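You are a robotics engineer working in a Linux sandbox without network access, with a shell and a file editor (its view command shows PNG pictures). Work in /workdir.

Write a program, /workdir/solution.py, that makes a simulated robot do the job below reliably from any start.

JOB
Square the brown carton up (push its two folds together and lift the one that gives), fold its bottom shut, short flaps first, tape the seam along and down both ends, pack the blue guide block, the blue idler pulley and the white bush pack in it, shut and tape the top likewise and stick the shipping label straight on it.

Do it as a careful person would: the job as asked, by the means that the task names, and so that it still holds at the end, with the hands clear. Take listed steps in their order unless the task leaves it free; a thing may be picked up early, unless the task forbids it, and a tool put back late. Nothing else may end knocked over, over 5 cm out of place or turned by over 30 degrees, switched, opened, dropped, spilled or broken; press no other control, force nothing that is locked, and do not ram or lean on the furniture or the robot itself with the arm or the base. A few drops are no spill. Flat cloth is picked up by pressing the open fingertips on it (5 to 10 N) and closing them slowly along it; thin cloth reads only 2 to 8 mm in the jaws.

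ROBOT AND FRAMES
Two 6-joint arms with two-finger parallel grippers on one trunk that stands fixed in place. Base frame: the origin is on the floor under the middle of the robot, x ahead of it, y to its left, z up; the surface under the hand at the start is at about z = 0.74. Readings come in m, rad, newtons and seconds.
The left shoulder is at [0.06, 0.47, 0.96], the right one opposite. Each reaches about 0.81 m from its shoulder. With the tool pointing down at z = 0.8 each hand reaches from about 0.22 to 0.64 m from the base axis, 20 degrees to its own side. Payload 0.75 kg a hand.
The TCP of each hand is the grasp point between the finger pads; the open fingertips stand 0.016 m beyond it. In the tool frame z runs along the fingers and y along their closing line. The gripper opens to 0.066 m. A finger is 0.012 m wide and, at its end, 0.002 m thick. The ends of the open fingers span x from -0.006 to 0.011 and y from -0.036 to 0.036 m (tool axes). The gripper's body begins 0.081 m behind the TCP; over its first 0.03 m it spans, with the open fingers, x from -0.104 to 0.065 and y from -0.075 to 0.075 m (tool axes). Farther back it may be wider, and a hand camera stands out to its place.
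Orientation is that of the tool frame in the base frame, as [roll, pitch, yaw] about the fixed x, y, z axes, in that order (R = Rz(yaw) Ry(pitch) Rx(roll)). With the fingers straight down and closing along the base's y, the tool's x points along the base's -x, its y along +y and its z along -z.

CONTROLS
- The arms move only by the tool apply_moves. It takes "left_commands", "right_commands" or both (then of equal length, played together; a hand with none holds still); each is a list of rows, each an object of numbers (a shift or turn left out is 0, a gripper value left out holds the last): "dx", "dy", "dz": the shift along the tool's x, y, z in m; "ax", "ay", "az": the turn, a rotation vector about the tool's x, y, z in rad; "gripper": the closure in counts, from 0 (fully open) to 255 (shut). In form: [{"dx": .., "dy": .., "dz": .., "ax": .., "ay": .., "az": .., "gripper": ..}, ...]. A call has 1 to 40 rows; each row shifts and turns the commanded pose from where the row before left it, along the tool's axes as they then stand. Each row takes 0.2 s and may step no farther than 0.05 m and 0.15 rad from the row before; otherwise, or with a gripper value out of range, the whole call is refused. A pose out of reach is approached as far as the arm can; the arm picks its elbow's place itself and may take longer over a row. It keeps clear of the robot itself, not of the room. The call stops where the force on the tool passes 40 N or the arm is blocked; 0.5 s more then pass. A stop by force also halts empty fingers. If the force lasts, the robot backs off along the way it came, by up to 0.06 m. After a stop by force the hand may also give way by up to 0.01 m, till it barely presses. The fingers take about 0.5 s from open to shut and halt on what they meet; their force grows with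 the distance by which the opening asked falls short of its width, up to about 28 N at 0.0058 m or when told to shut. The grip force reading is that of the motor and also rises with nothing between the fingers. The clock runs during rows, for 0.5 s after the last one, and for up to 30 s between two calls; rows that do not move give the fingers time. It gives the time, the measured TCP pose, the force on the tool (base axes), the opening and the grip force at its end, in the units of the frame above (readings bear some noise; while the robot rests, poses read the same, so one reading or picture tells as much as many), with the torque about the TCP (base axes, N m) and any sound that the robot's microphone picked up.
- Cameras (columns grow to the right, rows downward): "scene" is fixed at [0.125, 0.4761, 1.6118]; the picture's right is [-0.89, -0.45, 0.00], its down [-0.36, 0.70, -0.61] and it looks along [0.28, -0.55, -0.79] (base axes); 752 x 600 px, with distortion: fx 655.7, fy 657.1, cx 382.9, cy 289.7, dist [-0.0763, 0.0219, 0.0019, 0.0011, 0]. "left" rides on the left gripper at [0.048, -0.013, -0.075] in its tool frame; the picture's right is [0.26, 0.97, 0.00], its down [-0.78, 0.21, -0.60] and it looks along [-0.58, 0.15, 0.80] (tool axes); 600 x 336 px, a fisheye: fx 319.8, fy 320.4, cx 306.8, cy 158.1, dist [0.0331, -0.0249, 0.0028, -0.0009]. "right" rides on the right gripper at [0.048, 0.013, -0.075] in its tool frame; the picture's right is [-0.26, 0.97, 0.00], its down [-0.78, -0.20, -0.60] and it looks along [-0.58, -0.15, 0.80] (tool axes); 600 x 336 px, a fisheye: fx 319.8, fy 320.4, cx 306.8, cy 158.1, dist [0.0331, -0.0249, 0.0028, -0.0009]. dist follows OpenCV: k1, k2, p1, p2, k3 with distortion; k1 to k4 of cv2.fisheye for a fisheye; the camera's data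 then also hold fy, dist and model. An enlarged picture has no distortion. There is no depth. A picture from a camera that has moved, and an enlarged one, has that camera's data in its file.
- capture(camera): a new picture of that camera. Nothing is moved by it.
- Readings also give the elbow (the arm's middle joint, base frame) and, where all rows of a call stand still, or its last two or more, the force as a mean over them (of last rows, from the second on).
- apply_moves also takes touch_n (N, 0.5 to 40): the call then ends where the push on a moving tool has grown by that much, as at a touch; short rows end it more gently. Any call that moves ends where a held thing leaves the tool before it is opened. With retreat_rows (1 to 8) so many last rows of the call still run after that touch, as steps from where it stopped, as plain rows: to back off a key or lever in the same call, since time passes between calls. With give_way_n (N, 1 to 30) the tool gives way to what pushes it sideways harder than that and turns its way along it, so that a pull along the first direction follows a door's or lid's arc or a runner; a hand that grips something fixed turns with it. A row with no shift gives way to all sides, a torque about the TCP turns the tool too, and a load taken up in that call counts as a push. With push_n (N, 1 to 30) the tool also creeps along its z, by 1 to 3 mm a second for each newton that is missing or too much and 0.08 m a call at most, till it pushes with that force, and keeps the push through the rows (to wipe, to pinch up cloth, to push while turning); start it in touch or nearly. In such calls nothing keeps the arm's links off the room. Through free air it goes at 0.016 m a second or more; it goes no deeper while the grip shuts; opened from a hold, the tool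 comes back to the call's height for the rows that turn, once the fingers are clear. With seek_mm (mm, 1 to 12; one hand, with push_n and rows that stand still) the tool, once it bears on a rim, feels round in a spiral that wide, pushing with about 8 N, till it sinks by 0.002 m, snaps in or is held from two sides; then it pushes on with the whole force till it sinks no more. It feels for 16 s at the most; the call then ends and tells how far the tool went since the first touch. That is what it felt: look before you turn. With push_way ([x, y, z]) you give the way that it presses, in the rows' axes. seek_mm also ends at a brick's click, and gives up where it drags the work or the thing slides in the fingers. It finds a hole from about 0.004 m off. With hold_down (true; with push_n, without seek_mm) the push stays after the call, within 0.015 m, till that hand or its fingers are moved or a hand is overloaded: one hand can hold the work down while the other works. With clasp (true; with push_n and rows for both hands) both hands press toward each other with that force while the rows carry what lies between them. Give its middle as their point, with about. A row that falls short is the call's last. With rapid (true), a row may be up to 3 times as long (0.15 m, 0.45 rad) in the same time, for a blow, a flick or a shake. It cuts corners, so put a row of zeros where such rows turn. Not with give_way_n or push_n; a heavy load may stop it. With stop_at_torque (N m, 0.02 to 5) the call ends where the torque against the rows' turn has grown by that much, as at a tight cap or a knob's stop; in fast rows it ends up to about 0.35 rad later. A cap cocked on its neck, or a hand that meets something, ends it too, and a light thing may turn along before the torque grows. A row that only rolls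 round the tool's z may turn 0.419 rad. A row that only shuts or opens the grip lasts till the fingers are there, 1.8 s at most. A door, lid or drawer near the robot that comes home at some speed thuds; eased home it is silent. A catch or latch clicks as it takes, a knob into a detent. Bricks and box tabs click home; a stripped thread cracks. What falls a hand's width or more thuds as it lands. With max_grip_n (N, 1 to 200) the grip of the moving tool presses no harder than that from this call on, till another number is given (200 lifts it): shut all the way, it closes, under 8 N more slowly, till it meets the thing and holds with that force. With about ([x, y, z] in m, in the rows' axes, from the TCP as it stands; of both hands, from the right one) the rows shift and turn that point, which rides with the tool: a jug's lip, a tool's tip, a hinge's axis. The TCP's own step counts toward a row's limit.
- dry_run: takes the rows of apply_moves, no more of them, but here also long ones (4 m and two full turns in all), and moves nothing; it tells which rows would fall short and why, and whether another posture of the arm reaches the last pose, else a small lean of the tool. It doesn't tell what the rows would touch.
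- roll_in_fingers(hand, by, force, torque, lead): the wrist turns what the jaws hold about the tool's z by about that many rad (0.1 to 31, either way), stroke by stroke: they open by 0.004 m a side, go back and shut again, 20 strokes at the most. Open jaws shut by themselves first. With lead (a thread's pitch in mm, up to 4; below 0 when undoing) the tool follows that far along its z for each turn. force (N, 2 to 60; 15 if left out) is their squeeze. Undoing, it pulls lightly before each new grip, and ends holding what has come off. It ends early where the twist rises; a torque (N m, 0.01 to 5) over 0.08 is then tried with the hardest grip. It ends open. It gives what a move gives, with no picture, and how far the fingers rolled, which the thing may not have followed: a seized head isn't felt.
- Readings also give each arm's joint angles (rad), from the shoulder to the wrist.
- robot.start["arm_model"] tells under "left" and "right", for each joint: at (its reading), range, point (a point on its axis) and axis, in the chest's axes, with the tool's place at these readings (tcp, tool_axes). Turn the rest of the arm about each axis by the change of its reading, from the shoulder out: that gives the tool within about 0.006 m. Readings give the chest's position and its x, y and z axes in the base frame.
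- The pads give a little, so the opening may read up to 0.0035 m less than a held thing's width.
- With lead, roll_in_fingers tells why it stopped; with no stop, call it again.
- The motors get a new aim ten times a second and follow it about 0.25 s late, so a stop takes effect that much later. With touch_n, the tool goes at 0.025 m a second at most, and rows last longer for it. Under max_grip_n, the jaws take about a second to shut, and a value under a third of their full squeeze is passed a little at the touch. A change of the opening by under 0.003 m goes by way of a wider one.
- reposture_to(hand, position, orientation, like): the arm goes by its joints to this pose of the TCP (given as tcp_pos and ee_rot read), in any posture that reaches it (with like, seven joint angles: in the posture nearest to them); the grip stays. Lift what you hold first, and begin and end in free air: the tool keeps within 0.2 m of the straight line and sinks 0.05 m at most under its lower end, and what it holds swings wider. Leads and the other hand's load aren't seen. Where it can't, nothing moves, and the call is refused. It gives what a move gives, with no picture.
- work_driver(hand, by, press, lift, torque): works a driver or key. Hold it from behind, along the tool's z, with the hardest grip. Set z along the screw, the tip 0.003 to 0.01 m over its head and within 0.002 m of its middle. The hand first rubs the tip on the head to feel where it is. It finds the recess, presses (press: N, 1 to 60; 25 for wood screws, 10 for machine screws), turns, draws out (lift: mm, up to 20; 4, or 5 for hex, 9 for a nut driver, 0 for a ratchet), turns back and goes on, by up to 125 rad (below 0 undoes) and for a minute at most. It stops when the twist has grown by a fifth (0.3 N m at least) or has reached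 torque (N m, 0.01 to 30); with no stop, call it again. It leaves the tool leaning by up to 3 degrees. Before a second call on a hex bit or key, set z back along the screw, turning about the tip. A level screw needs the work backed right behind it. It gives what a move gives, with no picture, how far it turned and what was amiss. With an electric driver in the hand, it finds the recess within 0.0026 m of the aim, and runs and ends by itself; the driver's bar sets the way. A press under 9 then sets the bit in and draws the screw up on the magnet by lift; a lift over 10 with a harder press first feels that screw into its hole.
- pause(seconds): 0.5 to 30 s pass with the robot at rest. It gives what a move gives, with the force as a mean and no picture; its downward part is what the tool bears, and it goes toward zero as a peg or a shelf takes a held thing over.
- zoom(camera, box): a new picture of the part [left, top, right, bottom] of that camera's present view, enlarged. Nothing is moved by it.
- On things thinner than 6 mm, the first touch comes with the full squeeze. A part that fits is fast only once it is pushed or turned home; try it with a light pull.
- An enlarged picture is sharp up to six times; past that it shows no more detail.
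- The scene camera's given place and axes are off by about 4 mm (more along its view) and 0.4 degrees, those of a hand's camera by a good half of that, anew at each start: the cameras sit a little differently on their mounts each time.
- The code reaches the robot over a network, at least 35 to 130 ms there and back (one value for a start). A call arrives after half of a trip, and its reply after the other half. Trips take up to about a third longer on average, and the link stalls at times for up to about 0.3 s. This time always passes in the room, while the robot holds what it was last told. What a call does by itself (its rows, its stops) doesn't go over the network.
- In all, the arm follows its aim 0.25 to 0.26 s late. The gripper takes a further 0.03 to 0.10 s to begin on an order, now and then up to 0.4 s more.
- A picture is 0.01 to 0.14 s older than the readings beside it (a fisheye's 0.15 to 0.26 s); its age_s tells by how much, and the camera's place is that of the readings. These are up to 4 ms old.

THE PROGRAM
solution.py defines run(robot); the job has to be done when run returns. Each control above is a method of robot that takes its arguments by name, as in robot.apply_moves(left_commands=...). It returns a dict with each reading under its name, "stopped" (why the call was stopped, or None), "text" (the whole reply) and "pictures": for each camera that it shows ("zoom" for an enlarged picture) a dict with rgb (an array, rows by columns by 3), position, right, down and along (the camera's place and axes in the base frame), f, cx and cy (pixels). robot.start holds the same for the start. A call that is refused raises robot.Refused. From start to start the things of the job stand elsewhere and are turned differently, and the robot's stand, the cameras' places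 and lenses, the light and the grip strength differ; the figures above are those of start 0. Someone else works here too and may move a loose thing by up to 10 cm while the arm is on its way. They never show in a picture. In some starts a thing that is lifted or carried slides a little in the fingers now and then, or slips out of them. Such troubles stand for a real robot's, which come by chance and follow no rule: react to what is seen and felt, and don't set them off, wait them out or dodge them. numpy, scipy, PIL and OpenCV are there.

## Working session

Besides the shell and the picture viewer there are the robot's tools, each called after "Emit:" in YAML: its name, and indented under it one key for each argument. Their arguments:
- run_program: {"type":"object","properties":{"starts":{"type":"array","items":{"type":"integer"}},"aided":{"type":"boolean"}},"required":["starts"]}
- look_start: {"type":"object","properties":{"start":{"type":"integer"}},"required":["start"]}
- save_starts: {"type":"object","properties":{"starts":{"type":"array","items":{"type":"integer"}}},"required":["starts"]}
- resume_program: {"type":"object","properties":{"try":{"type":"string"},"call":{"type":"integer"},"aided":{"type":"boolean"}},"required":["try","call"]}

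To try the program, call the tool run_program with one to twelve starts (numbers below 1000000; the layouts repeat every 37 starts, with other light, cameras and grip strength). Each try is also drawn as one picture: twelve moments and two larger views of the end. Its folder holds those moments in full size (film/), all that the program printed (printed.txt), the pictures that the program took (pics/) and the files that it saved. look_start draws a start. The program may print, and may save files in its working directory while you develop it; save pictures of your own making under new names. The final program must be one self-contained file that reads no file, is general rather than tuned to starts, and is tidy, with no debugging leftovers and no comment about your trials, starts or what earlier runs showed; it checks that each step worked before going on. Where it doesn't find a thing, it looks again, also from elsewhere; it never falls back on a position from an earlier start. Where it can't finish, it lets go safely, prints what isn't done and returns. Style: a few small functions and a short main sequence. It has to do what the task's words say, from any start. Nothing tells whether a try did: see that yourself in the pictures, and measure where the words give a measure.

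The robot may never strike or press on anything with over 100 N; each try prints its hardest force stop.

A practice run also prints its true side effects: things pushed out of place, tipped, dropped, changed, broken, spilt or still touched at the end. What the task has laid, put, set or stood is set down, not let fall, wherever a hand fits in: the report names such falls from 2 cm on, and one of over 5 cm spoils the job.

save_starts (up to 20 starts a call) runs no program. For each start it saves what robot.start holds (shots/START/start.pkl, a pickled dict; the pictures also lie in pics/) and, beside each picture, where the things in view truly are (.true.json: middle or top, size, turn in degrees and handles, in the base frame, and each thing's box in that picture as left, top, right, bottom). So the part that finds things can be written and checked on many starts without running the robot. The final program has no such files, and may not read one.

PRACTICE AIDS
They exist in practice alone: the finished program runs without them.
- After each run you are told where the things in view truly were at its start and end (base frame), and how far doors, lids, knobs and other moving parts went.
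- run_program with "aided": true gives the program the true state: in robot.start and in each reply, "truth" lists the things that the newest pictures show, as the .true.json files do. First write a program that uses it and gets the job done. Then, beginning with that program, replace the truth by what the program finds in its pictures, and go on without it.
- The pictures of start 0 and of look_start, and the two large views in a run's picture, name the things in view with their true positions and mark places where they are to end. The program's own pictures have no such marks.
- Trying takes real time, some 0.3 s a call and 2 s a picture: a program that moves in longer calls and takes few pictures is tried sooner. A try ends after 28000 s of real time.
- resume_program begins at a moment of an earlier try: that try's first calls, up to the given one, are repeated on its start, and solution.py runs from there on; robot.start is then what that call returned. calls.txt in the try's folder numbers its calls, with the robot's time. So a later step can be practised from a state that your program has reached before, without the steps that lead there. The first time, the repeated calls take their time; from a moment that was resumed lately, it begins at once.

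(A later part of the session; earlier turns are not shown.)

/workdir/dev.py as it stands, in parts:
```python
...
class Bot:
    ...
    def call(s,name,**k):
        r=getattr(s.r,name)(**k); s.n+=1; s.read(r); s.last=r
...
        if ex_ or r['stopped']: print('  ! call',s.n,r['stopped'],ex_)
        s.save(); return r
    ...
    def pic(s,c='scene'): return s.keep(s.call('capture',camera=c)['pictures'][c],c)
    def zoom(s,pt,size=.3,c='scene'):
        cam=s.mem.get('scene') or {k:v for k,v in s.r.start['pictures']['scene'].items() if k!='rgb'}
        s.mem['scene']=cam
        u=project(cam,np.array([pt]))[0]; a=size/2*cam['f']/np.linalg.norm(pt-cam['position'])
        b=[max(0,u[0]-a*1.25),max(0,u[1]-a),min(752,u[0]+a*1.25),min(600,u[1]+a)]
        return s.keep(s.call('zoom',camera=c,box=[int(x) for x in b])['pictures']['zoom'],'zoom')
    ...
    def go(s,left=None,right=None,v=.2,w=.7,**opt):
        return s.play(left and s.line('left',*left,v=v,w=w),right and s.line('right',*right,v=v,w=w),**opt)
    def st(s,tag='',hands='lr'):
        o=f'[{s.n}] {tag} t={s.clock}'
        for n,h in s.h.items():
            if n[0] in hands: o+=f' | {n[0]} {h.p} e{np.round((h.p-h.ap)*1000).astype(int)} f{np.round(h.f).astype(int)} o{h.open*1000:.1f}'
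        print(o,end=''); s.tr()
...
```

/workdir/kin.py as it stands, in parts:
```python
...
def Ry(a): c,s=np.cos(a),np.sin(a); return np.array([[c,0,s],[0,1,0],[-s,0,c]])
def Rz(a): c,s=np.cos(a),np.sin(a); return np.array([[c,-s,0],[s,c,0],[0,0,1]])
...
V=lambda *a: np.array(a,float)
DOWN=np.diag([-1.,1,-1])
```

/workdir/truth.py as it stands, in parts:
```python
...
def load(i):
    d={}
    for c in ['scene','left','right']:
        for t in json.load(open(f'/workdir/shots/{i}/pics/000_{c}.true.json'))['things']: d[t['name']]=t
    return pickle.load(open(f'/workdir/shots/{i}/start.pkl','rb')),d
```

```bash
cd /workdir; ls; cat kin.py; cat dev.py; cat solution.py; cat v.sh; cat mont.py; cat truth.py
```

```text
__pycache__
dev.py
kin.py
mont.py
pics
runs
shots
solution.py
start0
tmp
truth.py
v.sh
import numpy as np
from scipy.spatial.transform import Rotation as Rot
SIDE={'left':1,'right':-1}
UP=np.hypot(.3,.06); OFF=np.arctan2(.06,.3); FORE=.3; HAND=.1998
def Rx(a): c,s=np.cos(a),np.sin(a); return np.array([[1,0,0],[0,c,-s],[0,s,c]])
def Ry(a): c,s=np.cos(a),np.sin(a); return np.array([[c,0,s],[0,1,0],[-s,0,c]])
def Rz(a): c,s=np.cos(a),np.sin(a); return np.array([[c,-s,0],[s,c,0],[0,0,1]])
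def shoulder(h): return np.array([.06,.47*SIDE[h],.96])
def fk(h,q):
    m=-SIDE[h]
    A=Rz(m*q[0])@Ry(q[1]); e=shoulder(h)+A@[.06,0,.3]
    B=A@Ry(q[3]); w=e+B@[0,0,FORE]
    R=B@Rz(m*q[4])@Ry(q[5])@Rz(m*q[6])
    return w+R@[0,0,HAND],R,e,w
LIM=np.array([[-3.054,3.054],[-1.815,1.2217],[0,0],[.035,3.1067],[-3.054,3.054],[-1.8326,2.199],[-3.054,3.054]])
def wrap(a): return (a+np.pi)%(2*np.pi)-np.pi
def ik(h,p,R,near=None,flip=None):
    """joint angles for the pose (continuous with near), and the wrist's distance from the shoulder"""
    m=-SIDE[h]
    w=np.asarray(p)-R[:,2]*HAND-shoulder(h)
    d=np.linalg.norm(w); dc=np.clip(d,.02,UP+FORE-1e-6)
    q1=np.arctan2(w[1],w[0]); b=np.arctan2(np.hypot(w[0],w[1]),w[2])
    q2=b-np.arccos((UP**2+dc**2-FORE**2)/(2*UP*dc))-OFF
    q4=np.pi-np.arccos((UP**2+FORE**2-dc**2)/(2*UP*FORE))+OFF
    M=(Rz(q1)@Ry(q2+q4)).T@R
    q6=np.arccos(np.clip(M[2,2],-1,1)); q5=np.arctan2(M[1,2],M[0,2]); q7=np.arctan2(M[2,1],-M[2,0])
    c=[np.array([m*q1,q2,0,q4,m*q5,q6,m*q7]),np.array([m*q1,q2,0,q4,wrap(m*q5+np.pi),-q6,wrap(m*q7+np.pi)])]
    if near is None: return c[1 if flip else 0],d
    c=[near+wrap(x-near) for x in c]
    return min(c,key=lambda x:np.abs(x-near).sum()),d
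def margin(q):
    k=[0,1,3,4,5,6]
    return np.minimum(q-LIM[:,0],LIM[:,1]-q)[k].min()
def unit(v): v=np.asarray(v,float); return v/np.linalg.norm(v)
def frame(z,y=None,x=None):
    z=unit(z)
    if y is not None:
        x=unit(np.cross(y,z)); y=np.cross(z,x)
    else:
        y=unit(np.cross(z,x)); x=np.cross(y,z)
    return np.column_stack([x,y,z])
def rv(R): return Rot.from_matrix(R).as_rotvec()
def ex(v): return Rot.from_rotvec(v).as_matrix()
D=np.pi/180
V=lambda *a: np.array(a,float)
DOWN=np.diag([-1.,1,-1])
import numpy as np, json, os, time, pickle, glob, cv2
from kin import *
np.set_printoptions(precision=3,suppress=True,linewidth=200)
class Hand: pass
class Bot:
    def __init__(s,robot,src=None):
        s.r=robot; s.h={n:Hand() for n in SIDE}; s.L=s.h['left']; s.Rr=s.h['right']; s.T={}; s.n=0; s.mem={}
        s.read(robot.start)
        for n,h in s.h.items(): h.name=n; h.ap=h.p.copy(); h.aR=h.R.copy(); h.g=.066
        if src:
            d,n=src; st=pickle.load(open(f'/workdir/runs/{d}/state.pkl','rb'))
            s.log={k:v for k,v in st.items() if k<=n}; s.n=n
            for k,v in st[n]['hands'].items(): s.h[k].ap,s.h[k].aR,s.h[k].g=v
            s.mem=pickle.loads(st[n]['mem']); s.T={**st[n]['T'],**s.T}
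        else: s.log={}
    def read(s,r):
        if 'clock' in r:
            s.clock=r['clock']
            for n,h in s.h.items():
                h.p=np.array(r[n+'_tcp_pos']); h.R=Rot.from_euler('xyz',r[n+'_ee_rot']).as_matrix(); h.q=np.array(r[n+'_joint angles'])
                h.f=np.array(r[n+'_force']); h.t=np.array(r[n+'_torque']); h.open=r[n+'_opening']; h.ff=r[n+'_finger_force']
        if 'truth' in r:
            s.fresh={t['name'].replace('brown carton ','') for t in r['truth']}
            for t in r['truth']: s.T[t['name'].replace('brown carton ','')]=t
    def call(s,name,**k):
        r=getattr(s.r,name)(**k); s.n+=1; s.read(r); s.last=r
        known=('left_','right_','chest','clock','truth','pictures','text','stopped','left joints allow','right joints allow','taken','stops so')
        ex_={a:b for a,b in r.items() if not a.startswith(known) and 'times;' not in a}
        if ex_ or r['stopped']: print('  ! call',s.n,r['stopped'],ex_)
        s.save(); return r
    def save(s):
        s.log[s.n]={'hands':{n:(h.ap.copy(),h.aR.copy(),h.g) for n,h in s.h.items()},'mem':pickle.dumps(s.mem),'T':dict(s.T),'meas':{n:(h.p,h.R,h.q,h.f,h.t,h.open) for n,h in s.h.items()}}
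        pickle.dump(s.log,open('state.pkl','wb'))
    def keep(s,p,c):
        os.makedirs('my',exist_ok=True); cv2.imwrite(f'my/{s.n:03d}_{c}.png',p['rgb'][:,:,::-1])
        pickle.dump({'cam':{k:v for k,v in p.items() if k!='rgb'},'T':{k:s.T[k] for k in getattr(s,'fresh',[])},'meas':s.log[s.n]['meas']},open(f'my/{s.n:03d}_{c}.pkl','wb')); return p
    def pic(s,c='scene'): return s.keep(s.call('capture',camera=c)['pictures'][c],c)
    def zoom(s,pt,size=.3,c='scene'):
        cam=s.mem.get('scene') or {k:v for k,v in s.r.start['pictures']['scene'].items() if k!='rgb'}
        s.mem['scene']=cam
        u=project(cam,np.array([pt]))[0]; a=size/2*cam['f']/np.linalg.norm(pt-cam['position'])
        b=[max(0,u[0]-a*1.25),max(0,u[1]-a),min(752,u[0]+a*1.25),min(600,u[1]+a)]
        return s.keep(s.call('zoom',camera=c,box=[int(x) for x in b])['pictures']['zoom'],'zoom')
    def play(s,left=None,right=None,**opt):
        P={n:list(p) for n,p in (('left',left),('right',right)) if p}
        N=max(map(len,P.values()))
        for n in P:
            P[n]+=[P[n][-1]]*(N-len(P[n]))
            q=s.h[n].q
            for p,R,g in P[n]:
                q2,d=ik(n,p,R,q)
                if margin(q2)<.02 or d>.598 or np.abs(q2-q).max()>.6: print('  ! ik',n,p,q2,round(d,3),np.abs(q2-q).max().round(2)); break
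                q=q2
        for i in range(0,N,40):
            k={}
            for n in P:
                h=s.h[n]; rows=[]
                for p,R,g in P[n][i:i+40]:
                    row=dict(zip(['dx','dy','dz','ax','ay','az'],map(float,np.r_[h.aR.T@(p-h.ap),rv(h.aR.T@R)])))
                    if g is not None and g!=h.g: row['gripper']=float(np.clip(255*(1-g/.066),0,255)); h.g=g
                    rows.append(row); h.ap,h.aR=np.array(p,float),R
                k[n+'_commands']=rows
            r=s.call('apply_moves',**k,**opt)
            if r['stopped'] or opt.get('push_n') or opt.get('give_way_n'):
                for n in P: s.h[n].ap,s.h[n].aR=s.h[n].p.copy(),s.h[n].R.copy()
                s.save()
                if r['stopped']: return r
        return r
    def line(s,n,*keys,v=.2,w=.7):
        """keys: (p,R,g) with None for unchanged"""
        h=s.h[n]; p0,R0,g0=h.ap,h.aR,h.g; out=[]
        for k in keys:
            k=tuple(k)+(None,)*(4-len(k))
            p=p0 if k[0] is None else np.array(k[0],float); R=R0 if k[1] is None else k[1]; g=g0 if k[2] is None else k[2]
            a=rv(R0.T@R); N=max(1,int(np.ceil(max(np.linalg.norm(p-p0)/(k[3] or v),np.linalg.norm(a)/w)/.2-1e-6)))
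            out+=[(p0+(p-p0)*t,R0@ex(a*t),g) for t in np.arange(1,N+1)/N]
            p0,R0,g0=p,R,g
        return out
    def go(s,left=None,right=None,v=.2,w=.7,**opt):
        return s.play(left and s.line('left',*left,v=v,w=w),right and s.line('right',*right,v=v,w=w),**opt)
    def st(s,tag='',hands='lr'):
        o=f'[{s.n}] {tag} t={s.clock}'
        for n,h in s.h.items():
            if n[0] in hands: o+=f' | {n[0]} {h.p} e{np.round((h.p-h.ap)*1000).astype(int)} f{np.round(h.f).astype(int)} o{h.open*1000:.1f}'
        print(o,end=''); s.tr()
    def tr(s):
        T=s.T
        if not T: return print()
        o=' || '
        if 'brown carton' in s.fresh: c=T['brown carton']; o+=f"C{c['centre']} y{c['yaw']:.0f} t{c['tilt']}"
        for n in sorted(s.fresh):
            if 'now' in T[n] and T[n]['now'] and n not in ('back wall',): o+=' %s=%d'%(''.join(w[0] for w in n.split()[:2]),T[n]['now'])
        print(o)
def project(cam,P):
    P=np.asarray(P,float)-cam['position']; z=P@cam['along']; x=P@cam['right']; y=P@cam['down']; k=cam.get('dist')
    if cam.get('model')=='fisheye':
        r=np.hypot(x,y)+1e-12; t=np.arctan2(r,z); g=t*(1+k[0]*t**2+k[1]*t**4+k[2]*t**6+k[3]*t**8)/r; x,y=x*g,y*g
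    else:
        x,y=x/z,y/z
        if k is not None:
            r2=x*x+y*y; g=1+k[0]*r2+k[1]*r2*r2
            x,y=x*g+2*k[2]*x*y+k[3]*(r2+2*x*x),y*g+k[2]*(r2+2*y*y)+2*k[3]*x*y
    return np.stack([x*cam['f']+cam['cx'],y*cam.get('fy',cam['f'])+cam['cy']],-1)
def settle(b,left=None,right=None,tol=.001,n=4):
    G={k:np.array(v,float) for k,v in (('left',left),('right',right)) if v is not None}
    for i in range(n):
        E={k:G[k]-b.h[k].p for k in G}
        if max(np.abs(e).max() for e in E.values())<tol: break
        b.play(**{k:[(b.h[k].ap+E[k],b.h[k].aR,None)] for k in G})
def hz(b,c,box=(240,50,380,130)): return b.keep(b.call('zoom',camera=c,box=list(box))['pictures']['zoom'],'z')
import sys; sys.path.insert(0,'/workdir')
from dev import *
def run(robot):
    b=Bot(robot,('016_start14',50))
    b.go(left=[(b.L.ap+(-.02,-.1,.003),)],right=[(b.Rr.ap+(0,-.1,0),)],v=.05); b.st()
    x=.42; B=V(x,b.T['right wall']['pivot'][1],.743); print(B)
    RR=Rx(40*D)@DOWN; tip=V(0,0,.016)
    C=lambda t,r: B+r*V(0,-np.cos(t*D),np.sin(t*D))
    def arc(*ts,r=.158):
        for t in ts:
            RR=Rx((30-(t-90)*.8)*D)@DOWN
            b.go(right=[(C(t,r)-RR@tip,RR)],v=.04); b.st(t,'r')
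    arc(90)
    b.go(left=[(b.L.ap+(0,.04,.02),),((.3,.55,1),DOWN,None,.2)],v=.05); b.st()
    arc(100,110,120,130,140); b.pic()
    b.call('pause',seconds=3)
    arc(130,120,110,100,90)
    b.go(right=[(b.Rr.ap+(0,0,.06),)],v=.04); b.st('','r')
    b.call('pause',seconds=5); b.st('','r'); b.pic()
#!/bin/bash
# usage: v.sh cols scale [pattern...]  -> montage of the last run's pictures
d=$(ls -d /workdir/runs/* | tail -1); c=$1; s=$2; shift; shift
if [ $# -eq 0 ]; then f=$(ls $d/my/*.png | grep -v /000_); else f=""; for p in "$@"; do f="$f $(ls $d/my/$p*.png)"; done; fi
python3 /workdir/mont.py /workdir/tmp/a.png $c $s $f
import sys, cv2, numpy as np
def mont(files, out, cols=2, scale=1.0, gain=1.0):
    ims=[cv2.imread(f) if isinstance(f,str) else f for f in files]
    h=max(i.shape[0] for i in ims); w=max(i.shape[1] for i in ims)
    o=[]
    for f,i in zip(files,ims):
        a=np.zeros((h,w,3),np.uint8); a[:i.shape[0],:i.shape[1]]=i
        if gain!=1: a=(255*(a/255.)**(1/gain)).astype(np.uint8)
        a=cv2.resize(a,None,fx=scale,fy=scale,interpolation=cv2.INTER_AREA)
        if isinstance(f,str): cv2.putText(a,f.split('/')[-1][:-4],(3,14),0,0.45,(0,255,255),1)
        o.append(a)
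    while len(o)%cols: o.append(o[0]*0)
    cv2.imwrite(out,np.vstack([np.hstack(o[i:i+cols]) for i in range(0,len(o),cols)]))
if __name__=='__main__':
    mont(sys.argv[4:], sys.argv[1], int(sys.argv[2]), float(sys.argv[3]), 1.4)
import json,pickle
def load(i):
    d={}
    for c in ['scene','left','right']:
        for t in json.load(open(f'/workdir/shots/{i}/pics/000_{c}.true.json'))['things']: d[t['name']]=t
    return pickle.load(open(f'/workdir/shots/{i}/start.pkl','rb')),d
```

View /workdir/start0/pics/000_scene.png

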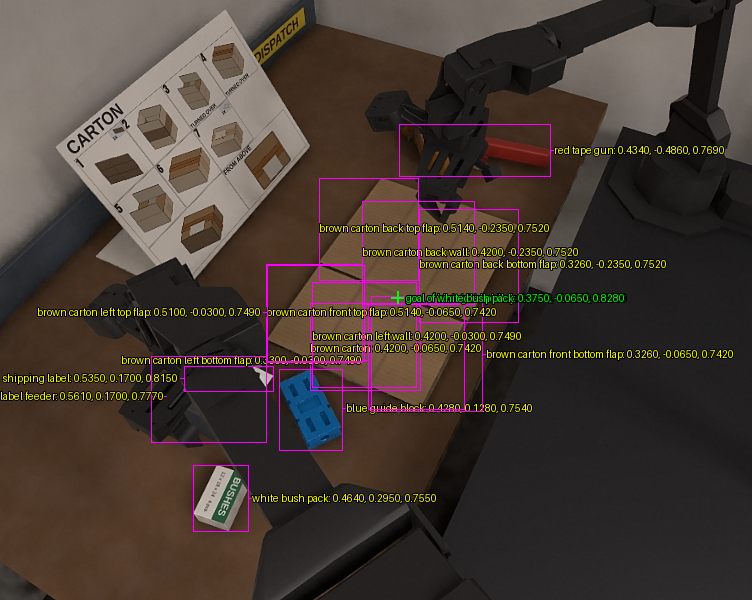

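```bash
cd /workdir; ls runs; ls runs/018_start14 runs/018_start14/my; ls tmp pics; ./v.sh 2 1; python3 -c "
from truth import *
s,d=load(14)
for k,v in d.items(): print(v)
"
```

```text
004_start1
005_start1
006_start14
007_start14
008_start6
009_start6
010_start6
011_start6
012_start14
013_start14
014_start14
015_start14
016_start14
017_start14
018_start14
runs/018_start14:
calls.txt
film
film.png
my
pics
printed.txt
solution.py
state.pkl

runs/018_start14/my:
059_scene.pkl
059_scene.png
068_scene.pkl
068_scene.png
pics:

tmp:
a.png
b.png
g.py
m0.png
m1.png
m2.png
{'name': 'brown carton', 'centre': [0.42, -0.065, 0.742], 'size': [0.24, 0.101, 0.004], 'yaw': -90.0, 'tilt': 0, 'foot_top_z': [0.74, 0.743]}
{'name': 'blue guide block', 'centre': [0.345, 0.125, 0.754], 'size': [0.052, 0.104, 0.028], 'yaw': -87.0, 'tilt': 0, 'foot_top_z': [0.74, 0.768], 'box': [470, -90, 565, 38]}
{'name': 'brown carton inside', 'top': [0.375, -0.065, 0.828], 'size': [0.228, 0.158], 'yaw': -90.0}
{'name': 'blue idler pulley', 'centre': [0.286, 0.278, 0.753], 'size': [0.054, 0.054, 0.026], 'yaw': -169.0, 'tilt': 0, 'foot_top_z': [0.74, 0.766], 'box': [561, -111, 640, -20]}
{'name': 'white bush pack', 'centre': [0.446, 0.267, 0.755], 'size': [0.07, 0.045, 0.03], 'yaw': -21.0, 'tilt': 0, 'foot_top_z': [0.74, 0.77], 'box': [564, 11, 629, 89]}
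{'name': 'shipping label', 'centre': [0.535, 0.17, 0.815], 'size': [0.076, 0.114, 0.0], 'yaw': -90.0, 'tilt': 0, 'foot_top_z': [0.814, 0.816], 'box': [570, 94, 594, 106]}
{'name': 'brown carton left bottom flap', 'centre': [0.33, -0.03, 0.749], 'handles': [[0.295, -0.057, 0.75]], 'moves': 'turns', 'axis': [0.0, -1.0, 0.03], 'pivot': [0.373, -0.03, 0.749], 'now': 0.0, 'shut_open': [90.0, 0.0], 'box': [291, -87, 469, 39]}
{'name': 'brown carton front bottom flap', 'centre': [0.326, -0.065, 0.742], 'handles': [[0.291, -0.026, 0.742]], 'moves': 'turns', 'axis': [0.0, 1.0, 0.0], 'pivot': [0.369, -0.065, 0.742], 'now': 0.0, 'shut_open': [90.0, 0.0], 'box': [284, -90, 468, 36]}
{'name': 'brown carton left wall', 'centre': [0.42, -0.03, 0.749], 'moves': 'turns', 'axis': [-1.0, 0.0, 0.0], 'pivot': [0.42, -0.115, 0.75], 'now': 2.0, 'shut_open': [90.0, 0.0], 'box': [311, -10, 473, 110]}
{'name': 'brown carton back bottom flap', 'centre': [0.326, -0.235, 0.752], 'handles': [[0.291, -0.274, 0.752]], 'moves': 'turns', 'axis': [0.0, -1.0, 0.0], 'pivot': [0.369, -0.235, 0.752], 'now': 0.0, 'shut_open': [90.0, 0.0], 'box': [96, -51, 307, 84]}
{'name': 'label feeder', 'centre': [0.561, 0.17, 0.777], 'size': [0.12, 0.118, 0.075], 'yaw': -90.0, 'tilt': 0, 'foot_top_z': [0.74, 0.815], 'box': [525, 86, 579, 196]}
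{'name': 'brown carton back wall', 'centre': [0.42, -0.235, 0.752], 'moves': 'turns', 'axis': [-1.0, 0.0, 0.0], 'pivot': [0.42, -0.355, 0.75], 'now': 178.0, 'shut_open': [90.0, 0.0], 'box': [126, 25, 331, 143]}
{'name': 'brown carton left top flap', 'centre': [0.51, -0.03, 0.749], 'handles': [[0.545, -0.03, 0.749]], 'moves': 'turns', 'axis': [0.0, 1.0, -0.03], 'pivot': [0.467, -0.03, 0.749], 'now': 0.0, 'shut_open': [90.0, 0.0], 'box': [332, 89, 427, 161]}
{'name': 'brown carton front top flap', 'centre': [0.514, -0.065, 0.742], 'handles': [[0.549, -0.065, 0.742]], 'moves': 'turns', 'axis': [0.0, -1.0, 0.0], 'pivot': [0.471, -0.065, 0.742], 'now': 0.0, 'shut_open': [90.0, 0.0], 'box': [328, 106, 345, 160]}
{'name': 'brown carton back top flap', 'centre': [0.514, -0.235, 0.752], 'handles': [[0.549, -0.235, 0.752]], 'moves': 'turns', 'axis': [0.0, 1.0, 0.0], 'pivot': [0.471, -0.235, 0.752], 'now': 0.0, 'shut_open': [90.0, 0.0], 'box': [205, 109, 341, 188]}
```

View /workdir/tmp/a.png

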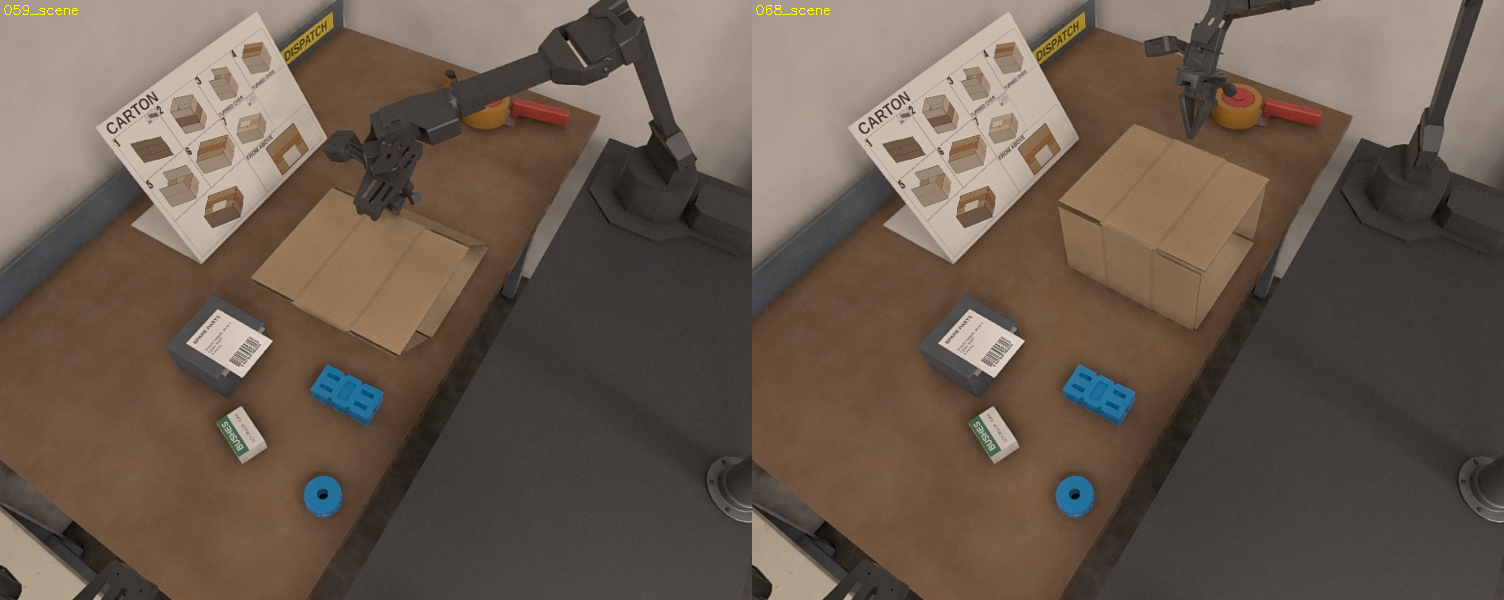

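```bash
cd /workdir; for d in runs/*; do echo $d $(ls $d/my/*.png 2>/dev/null | xargs -n1 basename 2>/dev/null | tr '\n' ' ') $(ls $d/pics | grep png | wc -l); done; cat runs/009_start6/solution.py; cat runs/014_start14/solution.py
```

```text
runs/004_start1 12
runs/005_start1 3
runs/006_start14 12
runs/007_start14 003_zoom.png 004_zoom.png 005_right.png 007_zoom.png 008_zoom.png 009_right.png 011_zoom.png 012_zoom.png 013_right.png 015_zoom.png 016_zoom.png 017_right.png 15
runs/008_start6 002_scene.png 005_left.png 006_right.png 007_scene.png 009_right.png 010_scene.png 014_scene.png 017_scene.png 020_scene.png 12
runs/009_start6 028_scene.png 029_right.png 030_left.png 3
runs/010_start6 025_scene.png 026_right.png 027_left.png 4
runs/011_start6 026_scene.png 027_right.png 028_left.png 3
runs/012_start14 002_scene.png 014_scene.png 015_right.png 016_left.png 7
runs/013_start14 002_scene.png 005_zoom.png 007_zoom.png 008_right.png 012_scene.png 8
runs/014_start14 014_scene.png 018_z.png 026_z.png 034_z.png 042_z.png 048_scene.png 049_z.png 9
runs/015_start14 023_z.png 028_z.png 035_z.png 038_z.png 5
runs/016_start14 041_z.png 043_z.png 045_z.png 047_z.png 049_z.png 050_scene.png 053_scene.png 8
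runs/017_start14 057_scene.png 2
runs/018_start14 059_scene.png 068_scene.png 3
import sys; sys.path.insert(0,'/workdir')
from dev import *
def run(robot):
    b=Bot(robot,('008_start6',15))
    d=unit(V(0,np.cos(14*D),-np.sin(14*D)))
    for i in range(12):
        b.go(right=[(b.Rr.ap+d*.005,)],v=.02); b.st(i)
    b.pic(); b.pic('right');b.pic('left')
import sys; sys.path.insert(0,'/workdir')
from dev import *
def run(robot):
    b=Bot(robot,('013_start14',12))
    x=.42
    RL=Rx(-38*D)@DOWN
    RR=Rx(40*D)@DOWN
    pl=V(x,.062,.742)-RL@V(0,0,.016)
    b.go(left=[(pl+(0,0,.06),RL,0)],right=[((x,-.42,.8),RR,0)]); b.pic(); b.st()
    b.call('zoom',camera='right',box=[200,20,400,130])
    for g in (.012,.009,.015,.006):
        pr=V(x,-.385,.739)-RR@V(0,-g/2-.002,.016)
        b.go(left=[(pl,)],right=[(pr,RR,g)],v=.05); b.st(g)
        b.go(left=[(pl+(0,-.012,-.002),)],right=[(pr+(0,.035,0),)],v=.02); b.st()
        b.keep(b.call('zoom',camera='right',box=[240,50,380,130])['pictures']['zoom'],'z')
        b.go(right=[(b.Rr.ap+(0,.012,.04),)],v=.02)
        for i in range(3):
            r=b.go(right=[(b.Rr.ap+(-.003,.009,.004),)],left=[(b.L.ap+(-.004,-.005,0),)],v=.02)
            if b.T['left wall']['now']>6 or r['stopped']: break
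        b.st(b.T['left wall']['now'])
        if b.T['left wall']['now']>6: break
        b.go(right=[(b.Rr.ap+(0,-.025,-.05),),(pr,)],left=[(pl,)],v=.05)
    b.pic(); b.keep(b.call('zoom',camera='left',box=[240,50,380,130])['pictures']['zoom'],'z')
```

```bash
cd /workdir; python3 mont.py tmp/a.png 3 .8 runs/007_start14/my/00[3457]*.png runs/007_start14/my/01[12]*.png runs/013_start14/my/00[578]*.png; cat runs/013_start14/solution.py; cat runs/013_start14/printed.txt | head -30; cat runs/007_start14/solution.py; ls runs/006_start14/pics
```

```text
import sys; sys.path.insert(0,'/workdir')
from dev import *
def run(robot):
    b=Bot(robot)
    b.go(left=[((.3,.55,1.0),DOWN)],right=[((.25,-.6,1.0),DOWN)]); b.pic(); b.st()
    gun=lambda: print('   gun',{k:v for k,v in b.T['red tape gun'].items() if k in ('centre','yaw','tilt','handles','foot_top_z')})
    gun(); G=b.T['red tape gun']; Z=Rz(G['yaw']*D)
    p=V(*G['handles'][0])+Z@V(.045,0,-.004); R=Z@DOWN
    b.go(right=[(p+(0,0,.08),R,.05),(p,None,None,.06)]); b.st('','r')
    b.go(right=[(None,None,0),(None,)]); b.st('','r'); gun(); b.zoom(p,.2)
    b.go(right=[(p+(0,0,.1),)],v=.05); b.st('','r'); gun(); b.zoom(p+(0,0,.1),.3); b.pic('right')
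    b.call('pause',seconds=5); b.st('','r'); print(b.Rr.f,b.Rr.t); gun()
    b.go(right=[(p+(0,-.18,.1),),(p+(0,-.18,0.003),None,None,.05)],v=.1); b.st('','r'); gun()
    b.go(right=[(None,None,.05),(None,),(p+(0,-.18,.1),)]); b.pic(); gun()
[2]  t=3.2 | l [0.3   0.551 0.999] e[ 0  1 -1] f[4 1 2] o66.1 | r [ 0.248 -0.595  0.994] e[-2  5 -6] f[-1  1  0] o66.1 || C[0.42, -0.065, 0.742] y-90 t0
   gun {'centre': [0.434, -0.486, 0.769], 'yaw': 10.0, 'tilt': 0, 'foot_top_z': [0.74, 0.798], 'handles': [[0.345, -0.519, 0.769]]}
[3]  t=6.6 | r [ 0.39  -0.507  0.766] e[1 4 1] f[2 0 0] o49.9 || C[0.42, -0.065, 0.742] y-90 t0
[4]  t=7.8 | r [ 0.39  -0.508  0.766] e[1 3 1] f[ 1 -1  4] o21.7 || C[0.42, -0.065, 0.742] y-90 t0
   gun {'centre': [0.434, -0.482, 0.769], 'yaw': 9.0, 'tilt': 0, 'foot_top_z': [0.74, 0.798], 'handles': [[0.344, -0.514, 0.769]]}
[6]  t=10.5 | r [ 0.383 -0.507  0.855] e[ -6   4 -10] f[ 0  0 -7] o21.7 || C[0.42, -0.065, 0.742] y-90 t0
   gun {'centre': [0.426, -0.48, 0.833], 'yaw': 12.0, 'tilt': 27, 'foot_top_z': [0.737, 0.93], 'handles': [[0.347, -0.514, 0.875]]}
[9]  t=16.4 | r [ 0.384 -0.507  0.856] e[-5  4 -9] f[ 0  0 -6] o21.7 || C[0.42, -0.065, 0.742] y-90 t0 rw=2
[ 0.4  0.  -6.1] [-0.09  0.16  0.03]
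   gun {'centre': [0.427, -0.481, 0.834], 'yaw': 12.0, 'tilt': 28, 'foot_top_z': [0.737, 0.932], 'handles': [[0.349, -0.514, 0.877]]}
[10]  t=20.8 | r [ 0.391 -0.688  0.766] e[ 2  4 -2] f[0 0 4] o21.7 || C[0.42, -0.065, 0.742] y-90 t0 rw=2
   gun {'centre': [0.435, -0.658, 0.77], 'yaw': 11.0, 'tilt': 1, 'foot_top_z': [0.739, 0.8], 'handles': [[0.346, -0.693, 0.769]]}
   gun {'centre': [0.435, -0.658, 0.769], 'yaw': 11.0, 'tilt': 0, 'foot_top_z': [0.74, 0.798], 'handles': [[0.346, -0.693, 0.769]]}
import sys; sys.path.insert(0,'/workdir')
from dev import *
def run(robot):
    b=Bot(robot)
    c=robot.start['pictures']['scene']['position']
    P=V(.35,-.15,.97); v=unit(c-P)
    z=unit(np.cross(v,V(0,0,1)))
    if z[0]<0: z=-z
    z=unit(z+0.5*np.cross(z,v)*(-1 if np.cross(z,v)[2]>0 else 1))
    print(v,z)
    b.go(left=[((.2,.65,1.0),DOWN)])
    for R,g in ((frame(z,x=-v),.066),(frame(z,x=-v),0.),(frame(z,y=v),.066),(frame(z,x=v),.066)):
        b.go(right=[(P+z*.08,R,g),(None,)]); b.st('', 'r')
        b.zoom(P,.26)
        b.zoom(P+z*.05,.12)
        b.pic('right')
000_left.json
000_left.png
000_right.json
000_right.png
000_scene.json
000_scene.png
002_scene.json
002_scene.png
006_zoom.json
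006_zoom.png
007_zoom.json
007_zoom.png
008_scene.json
008_scene.png
010_zoom.json
010_zoom.png
011_scene.json
011_scene.png
015_scene.json
015_scene.png
018_scene.json
018_scene.png
021_scene.json
021_scene.png
```

View /workdir/tmp/a.png

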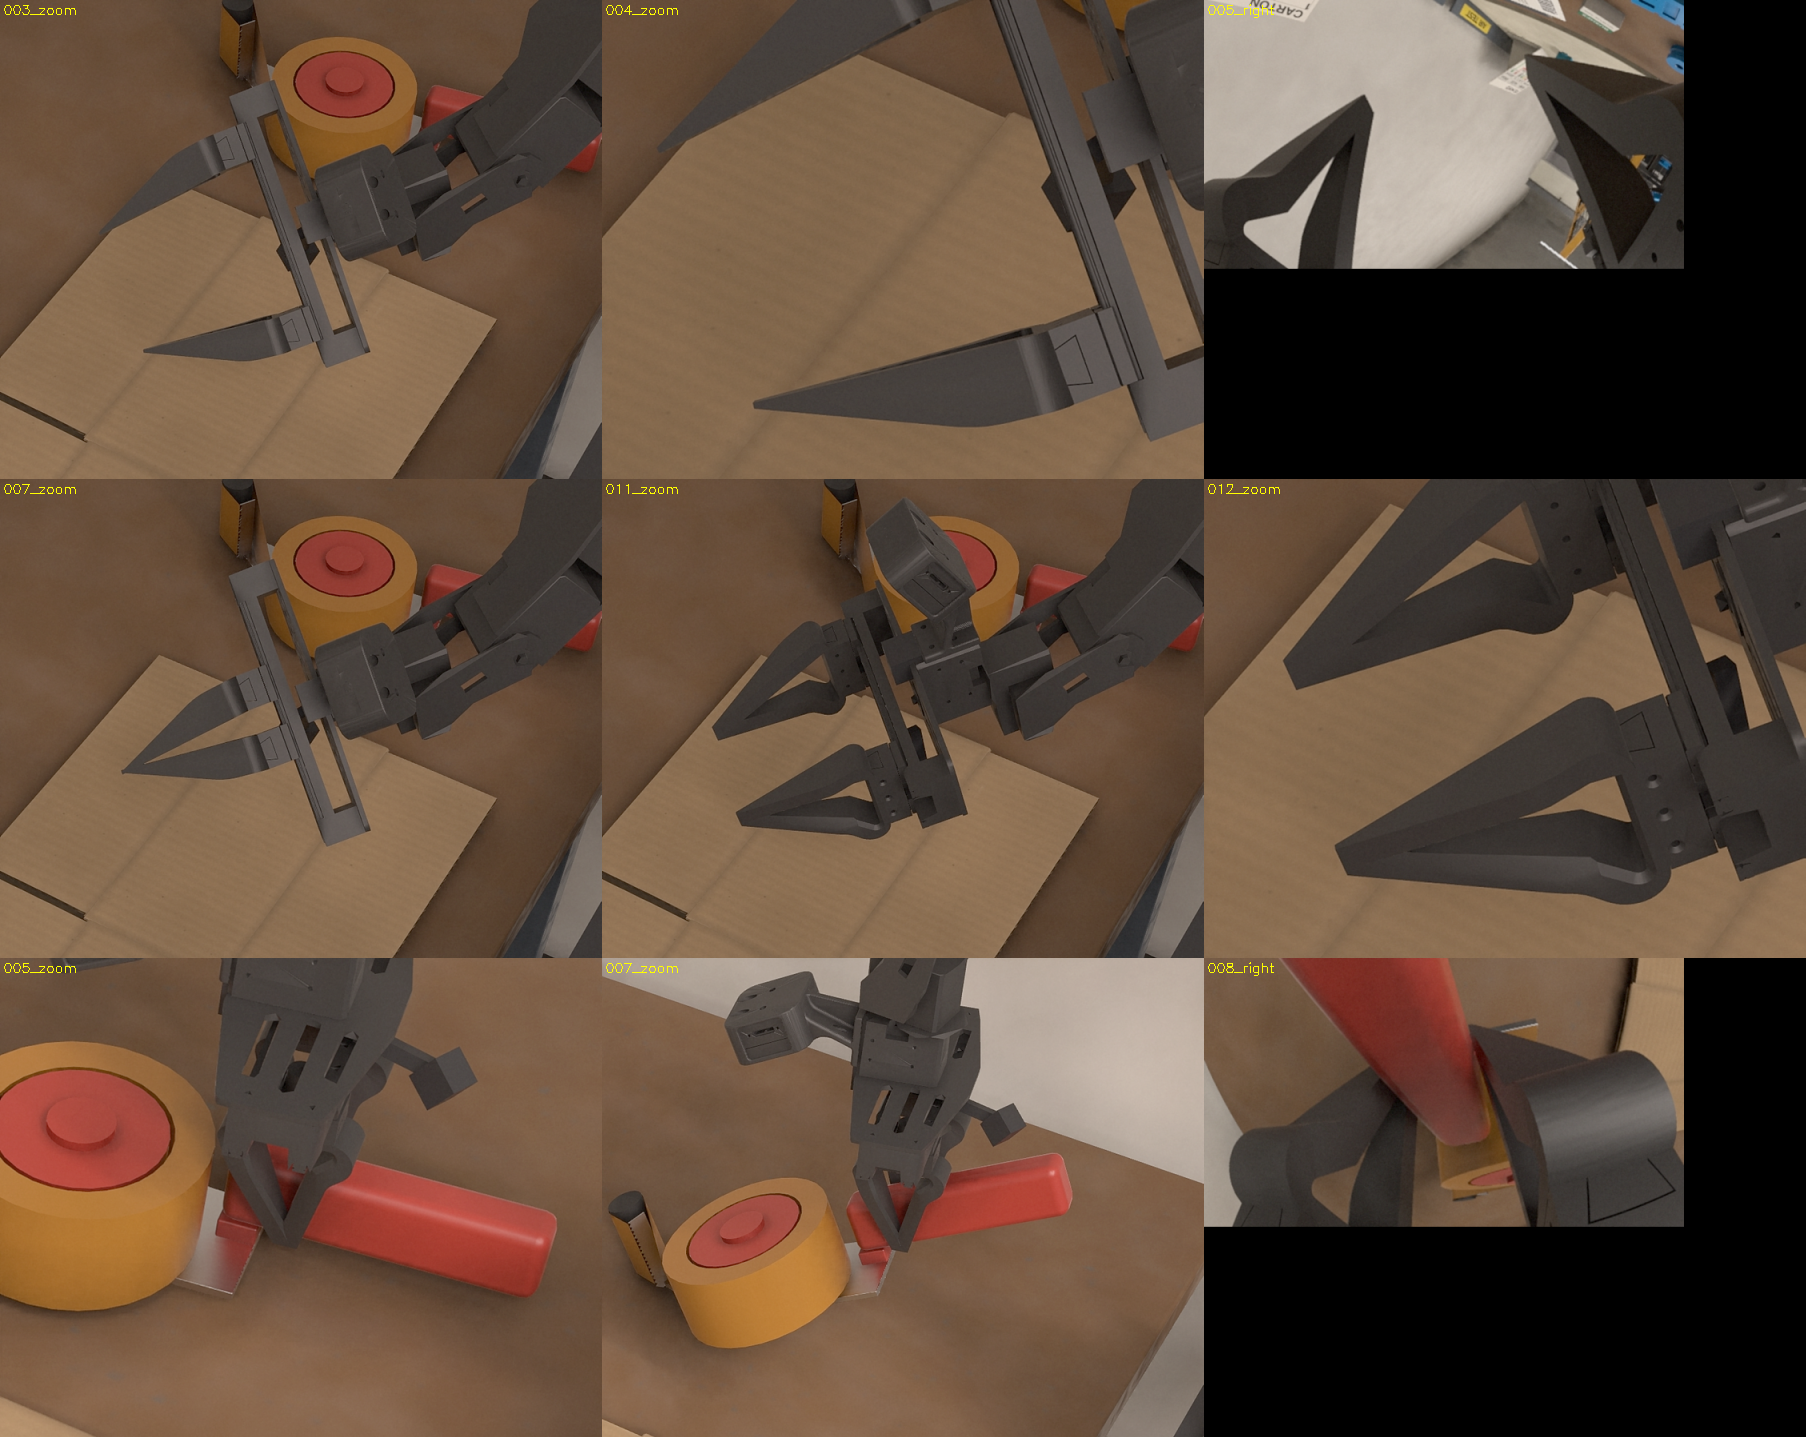

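```bash
cd /workdir; cat > solution.py <<'E'
import sys; sys.path.insert(0,'/workdir')
from dev import *
def run(robot):
    b=Bot(robot)
    b.go(left=[((.3,.55,1.0),DOWN)],right=[((.25,-.6,1.0),DOWN)]); b.pic()
    gun=lambda: print('   gun',*[v for k,v in b.T['red tape gun'].items() if k in ('centre','yaw','tilt','handles','foot_top_z')])
    for tilt,du in ((0,.048),(35,.05),(-30,.02)):
        G=b.T['red tape gun']; Z=Rz(G['yaw']*D)
        R=Z@Ry(-tilt*D)@DOWN
        p=V(*G['handles'][0])+Z@V(du,0,0); p[2]=.74+.016*np.cos(tilt*D)+.006*abs(np.sin(tilt*D))-.002
        b.go(right=[(p+(0,0,.08),R,.05),(p,None,None,.06)]); b.st(tilt,'r')
        b.go(right=[(None,None,0),(None,)]); gun()
        b.go(right=[(p+(0,0,.1),)],v=.05); b.st('','r'); gun()
        b.call('pause',seconds=5); print(b.Rr.f,b.Rr.t); gun(); b.zoom(p+(0,0,.08),.3)
        b.go(right=[(p+(0,0,0.003),None,None,.05)])
        b.go(right=[(None,None,.05),(None,),(p+(0,0,.1),)]); b.pic(); gun()
E
```

```text
(no output)
```

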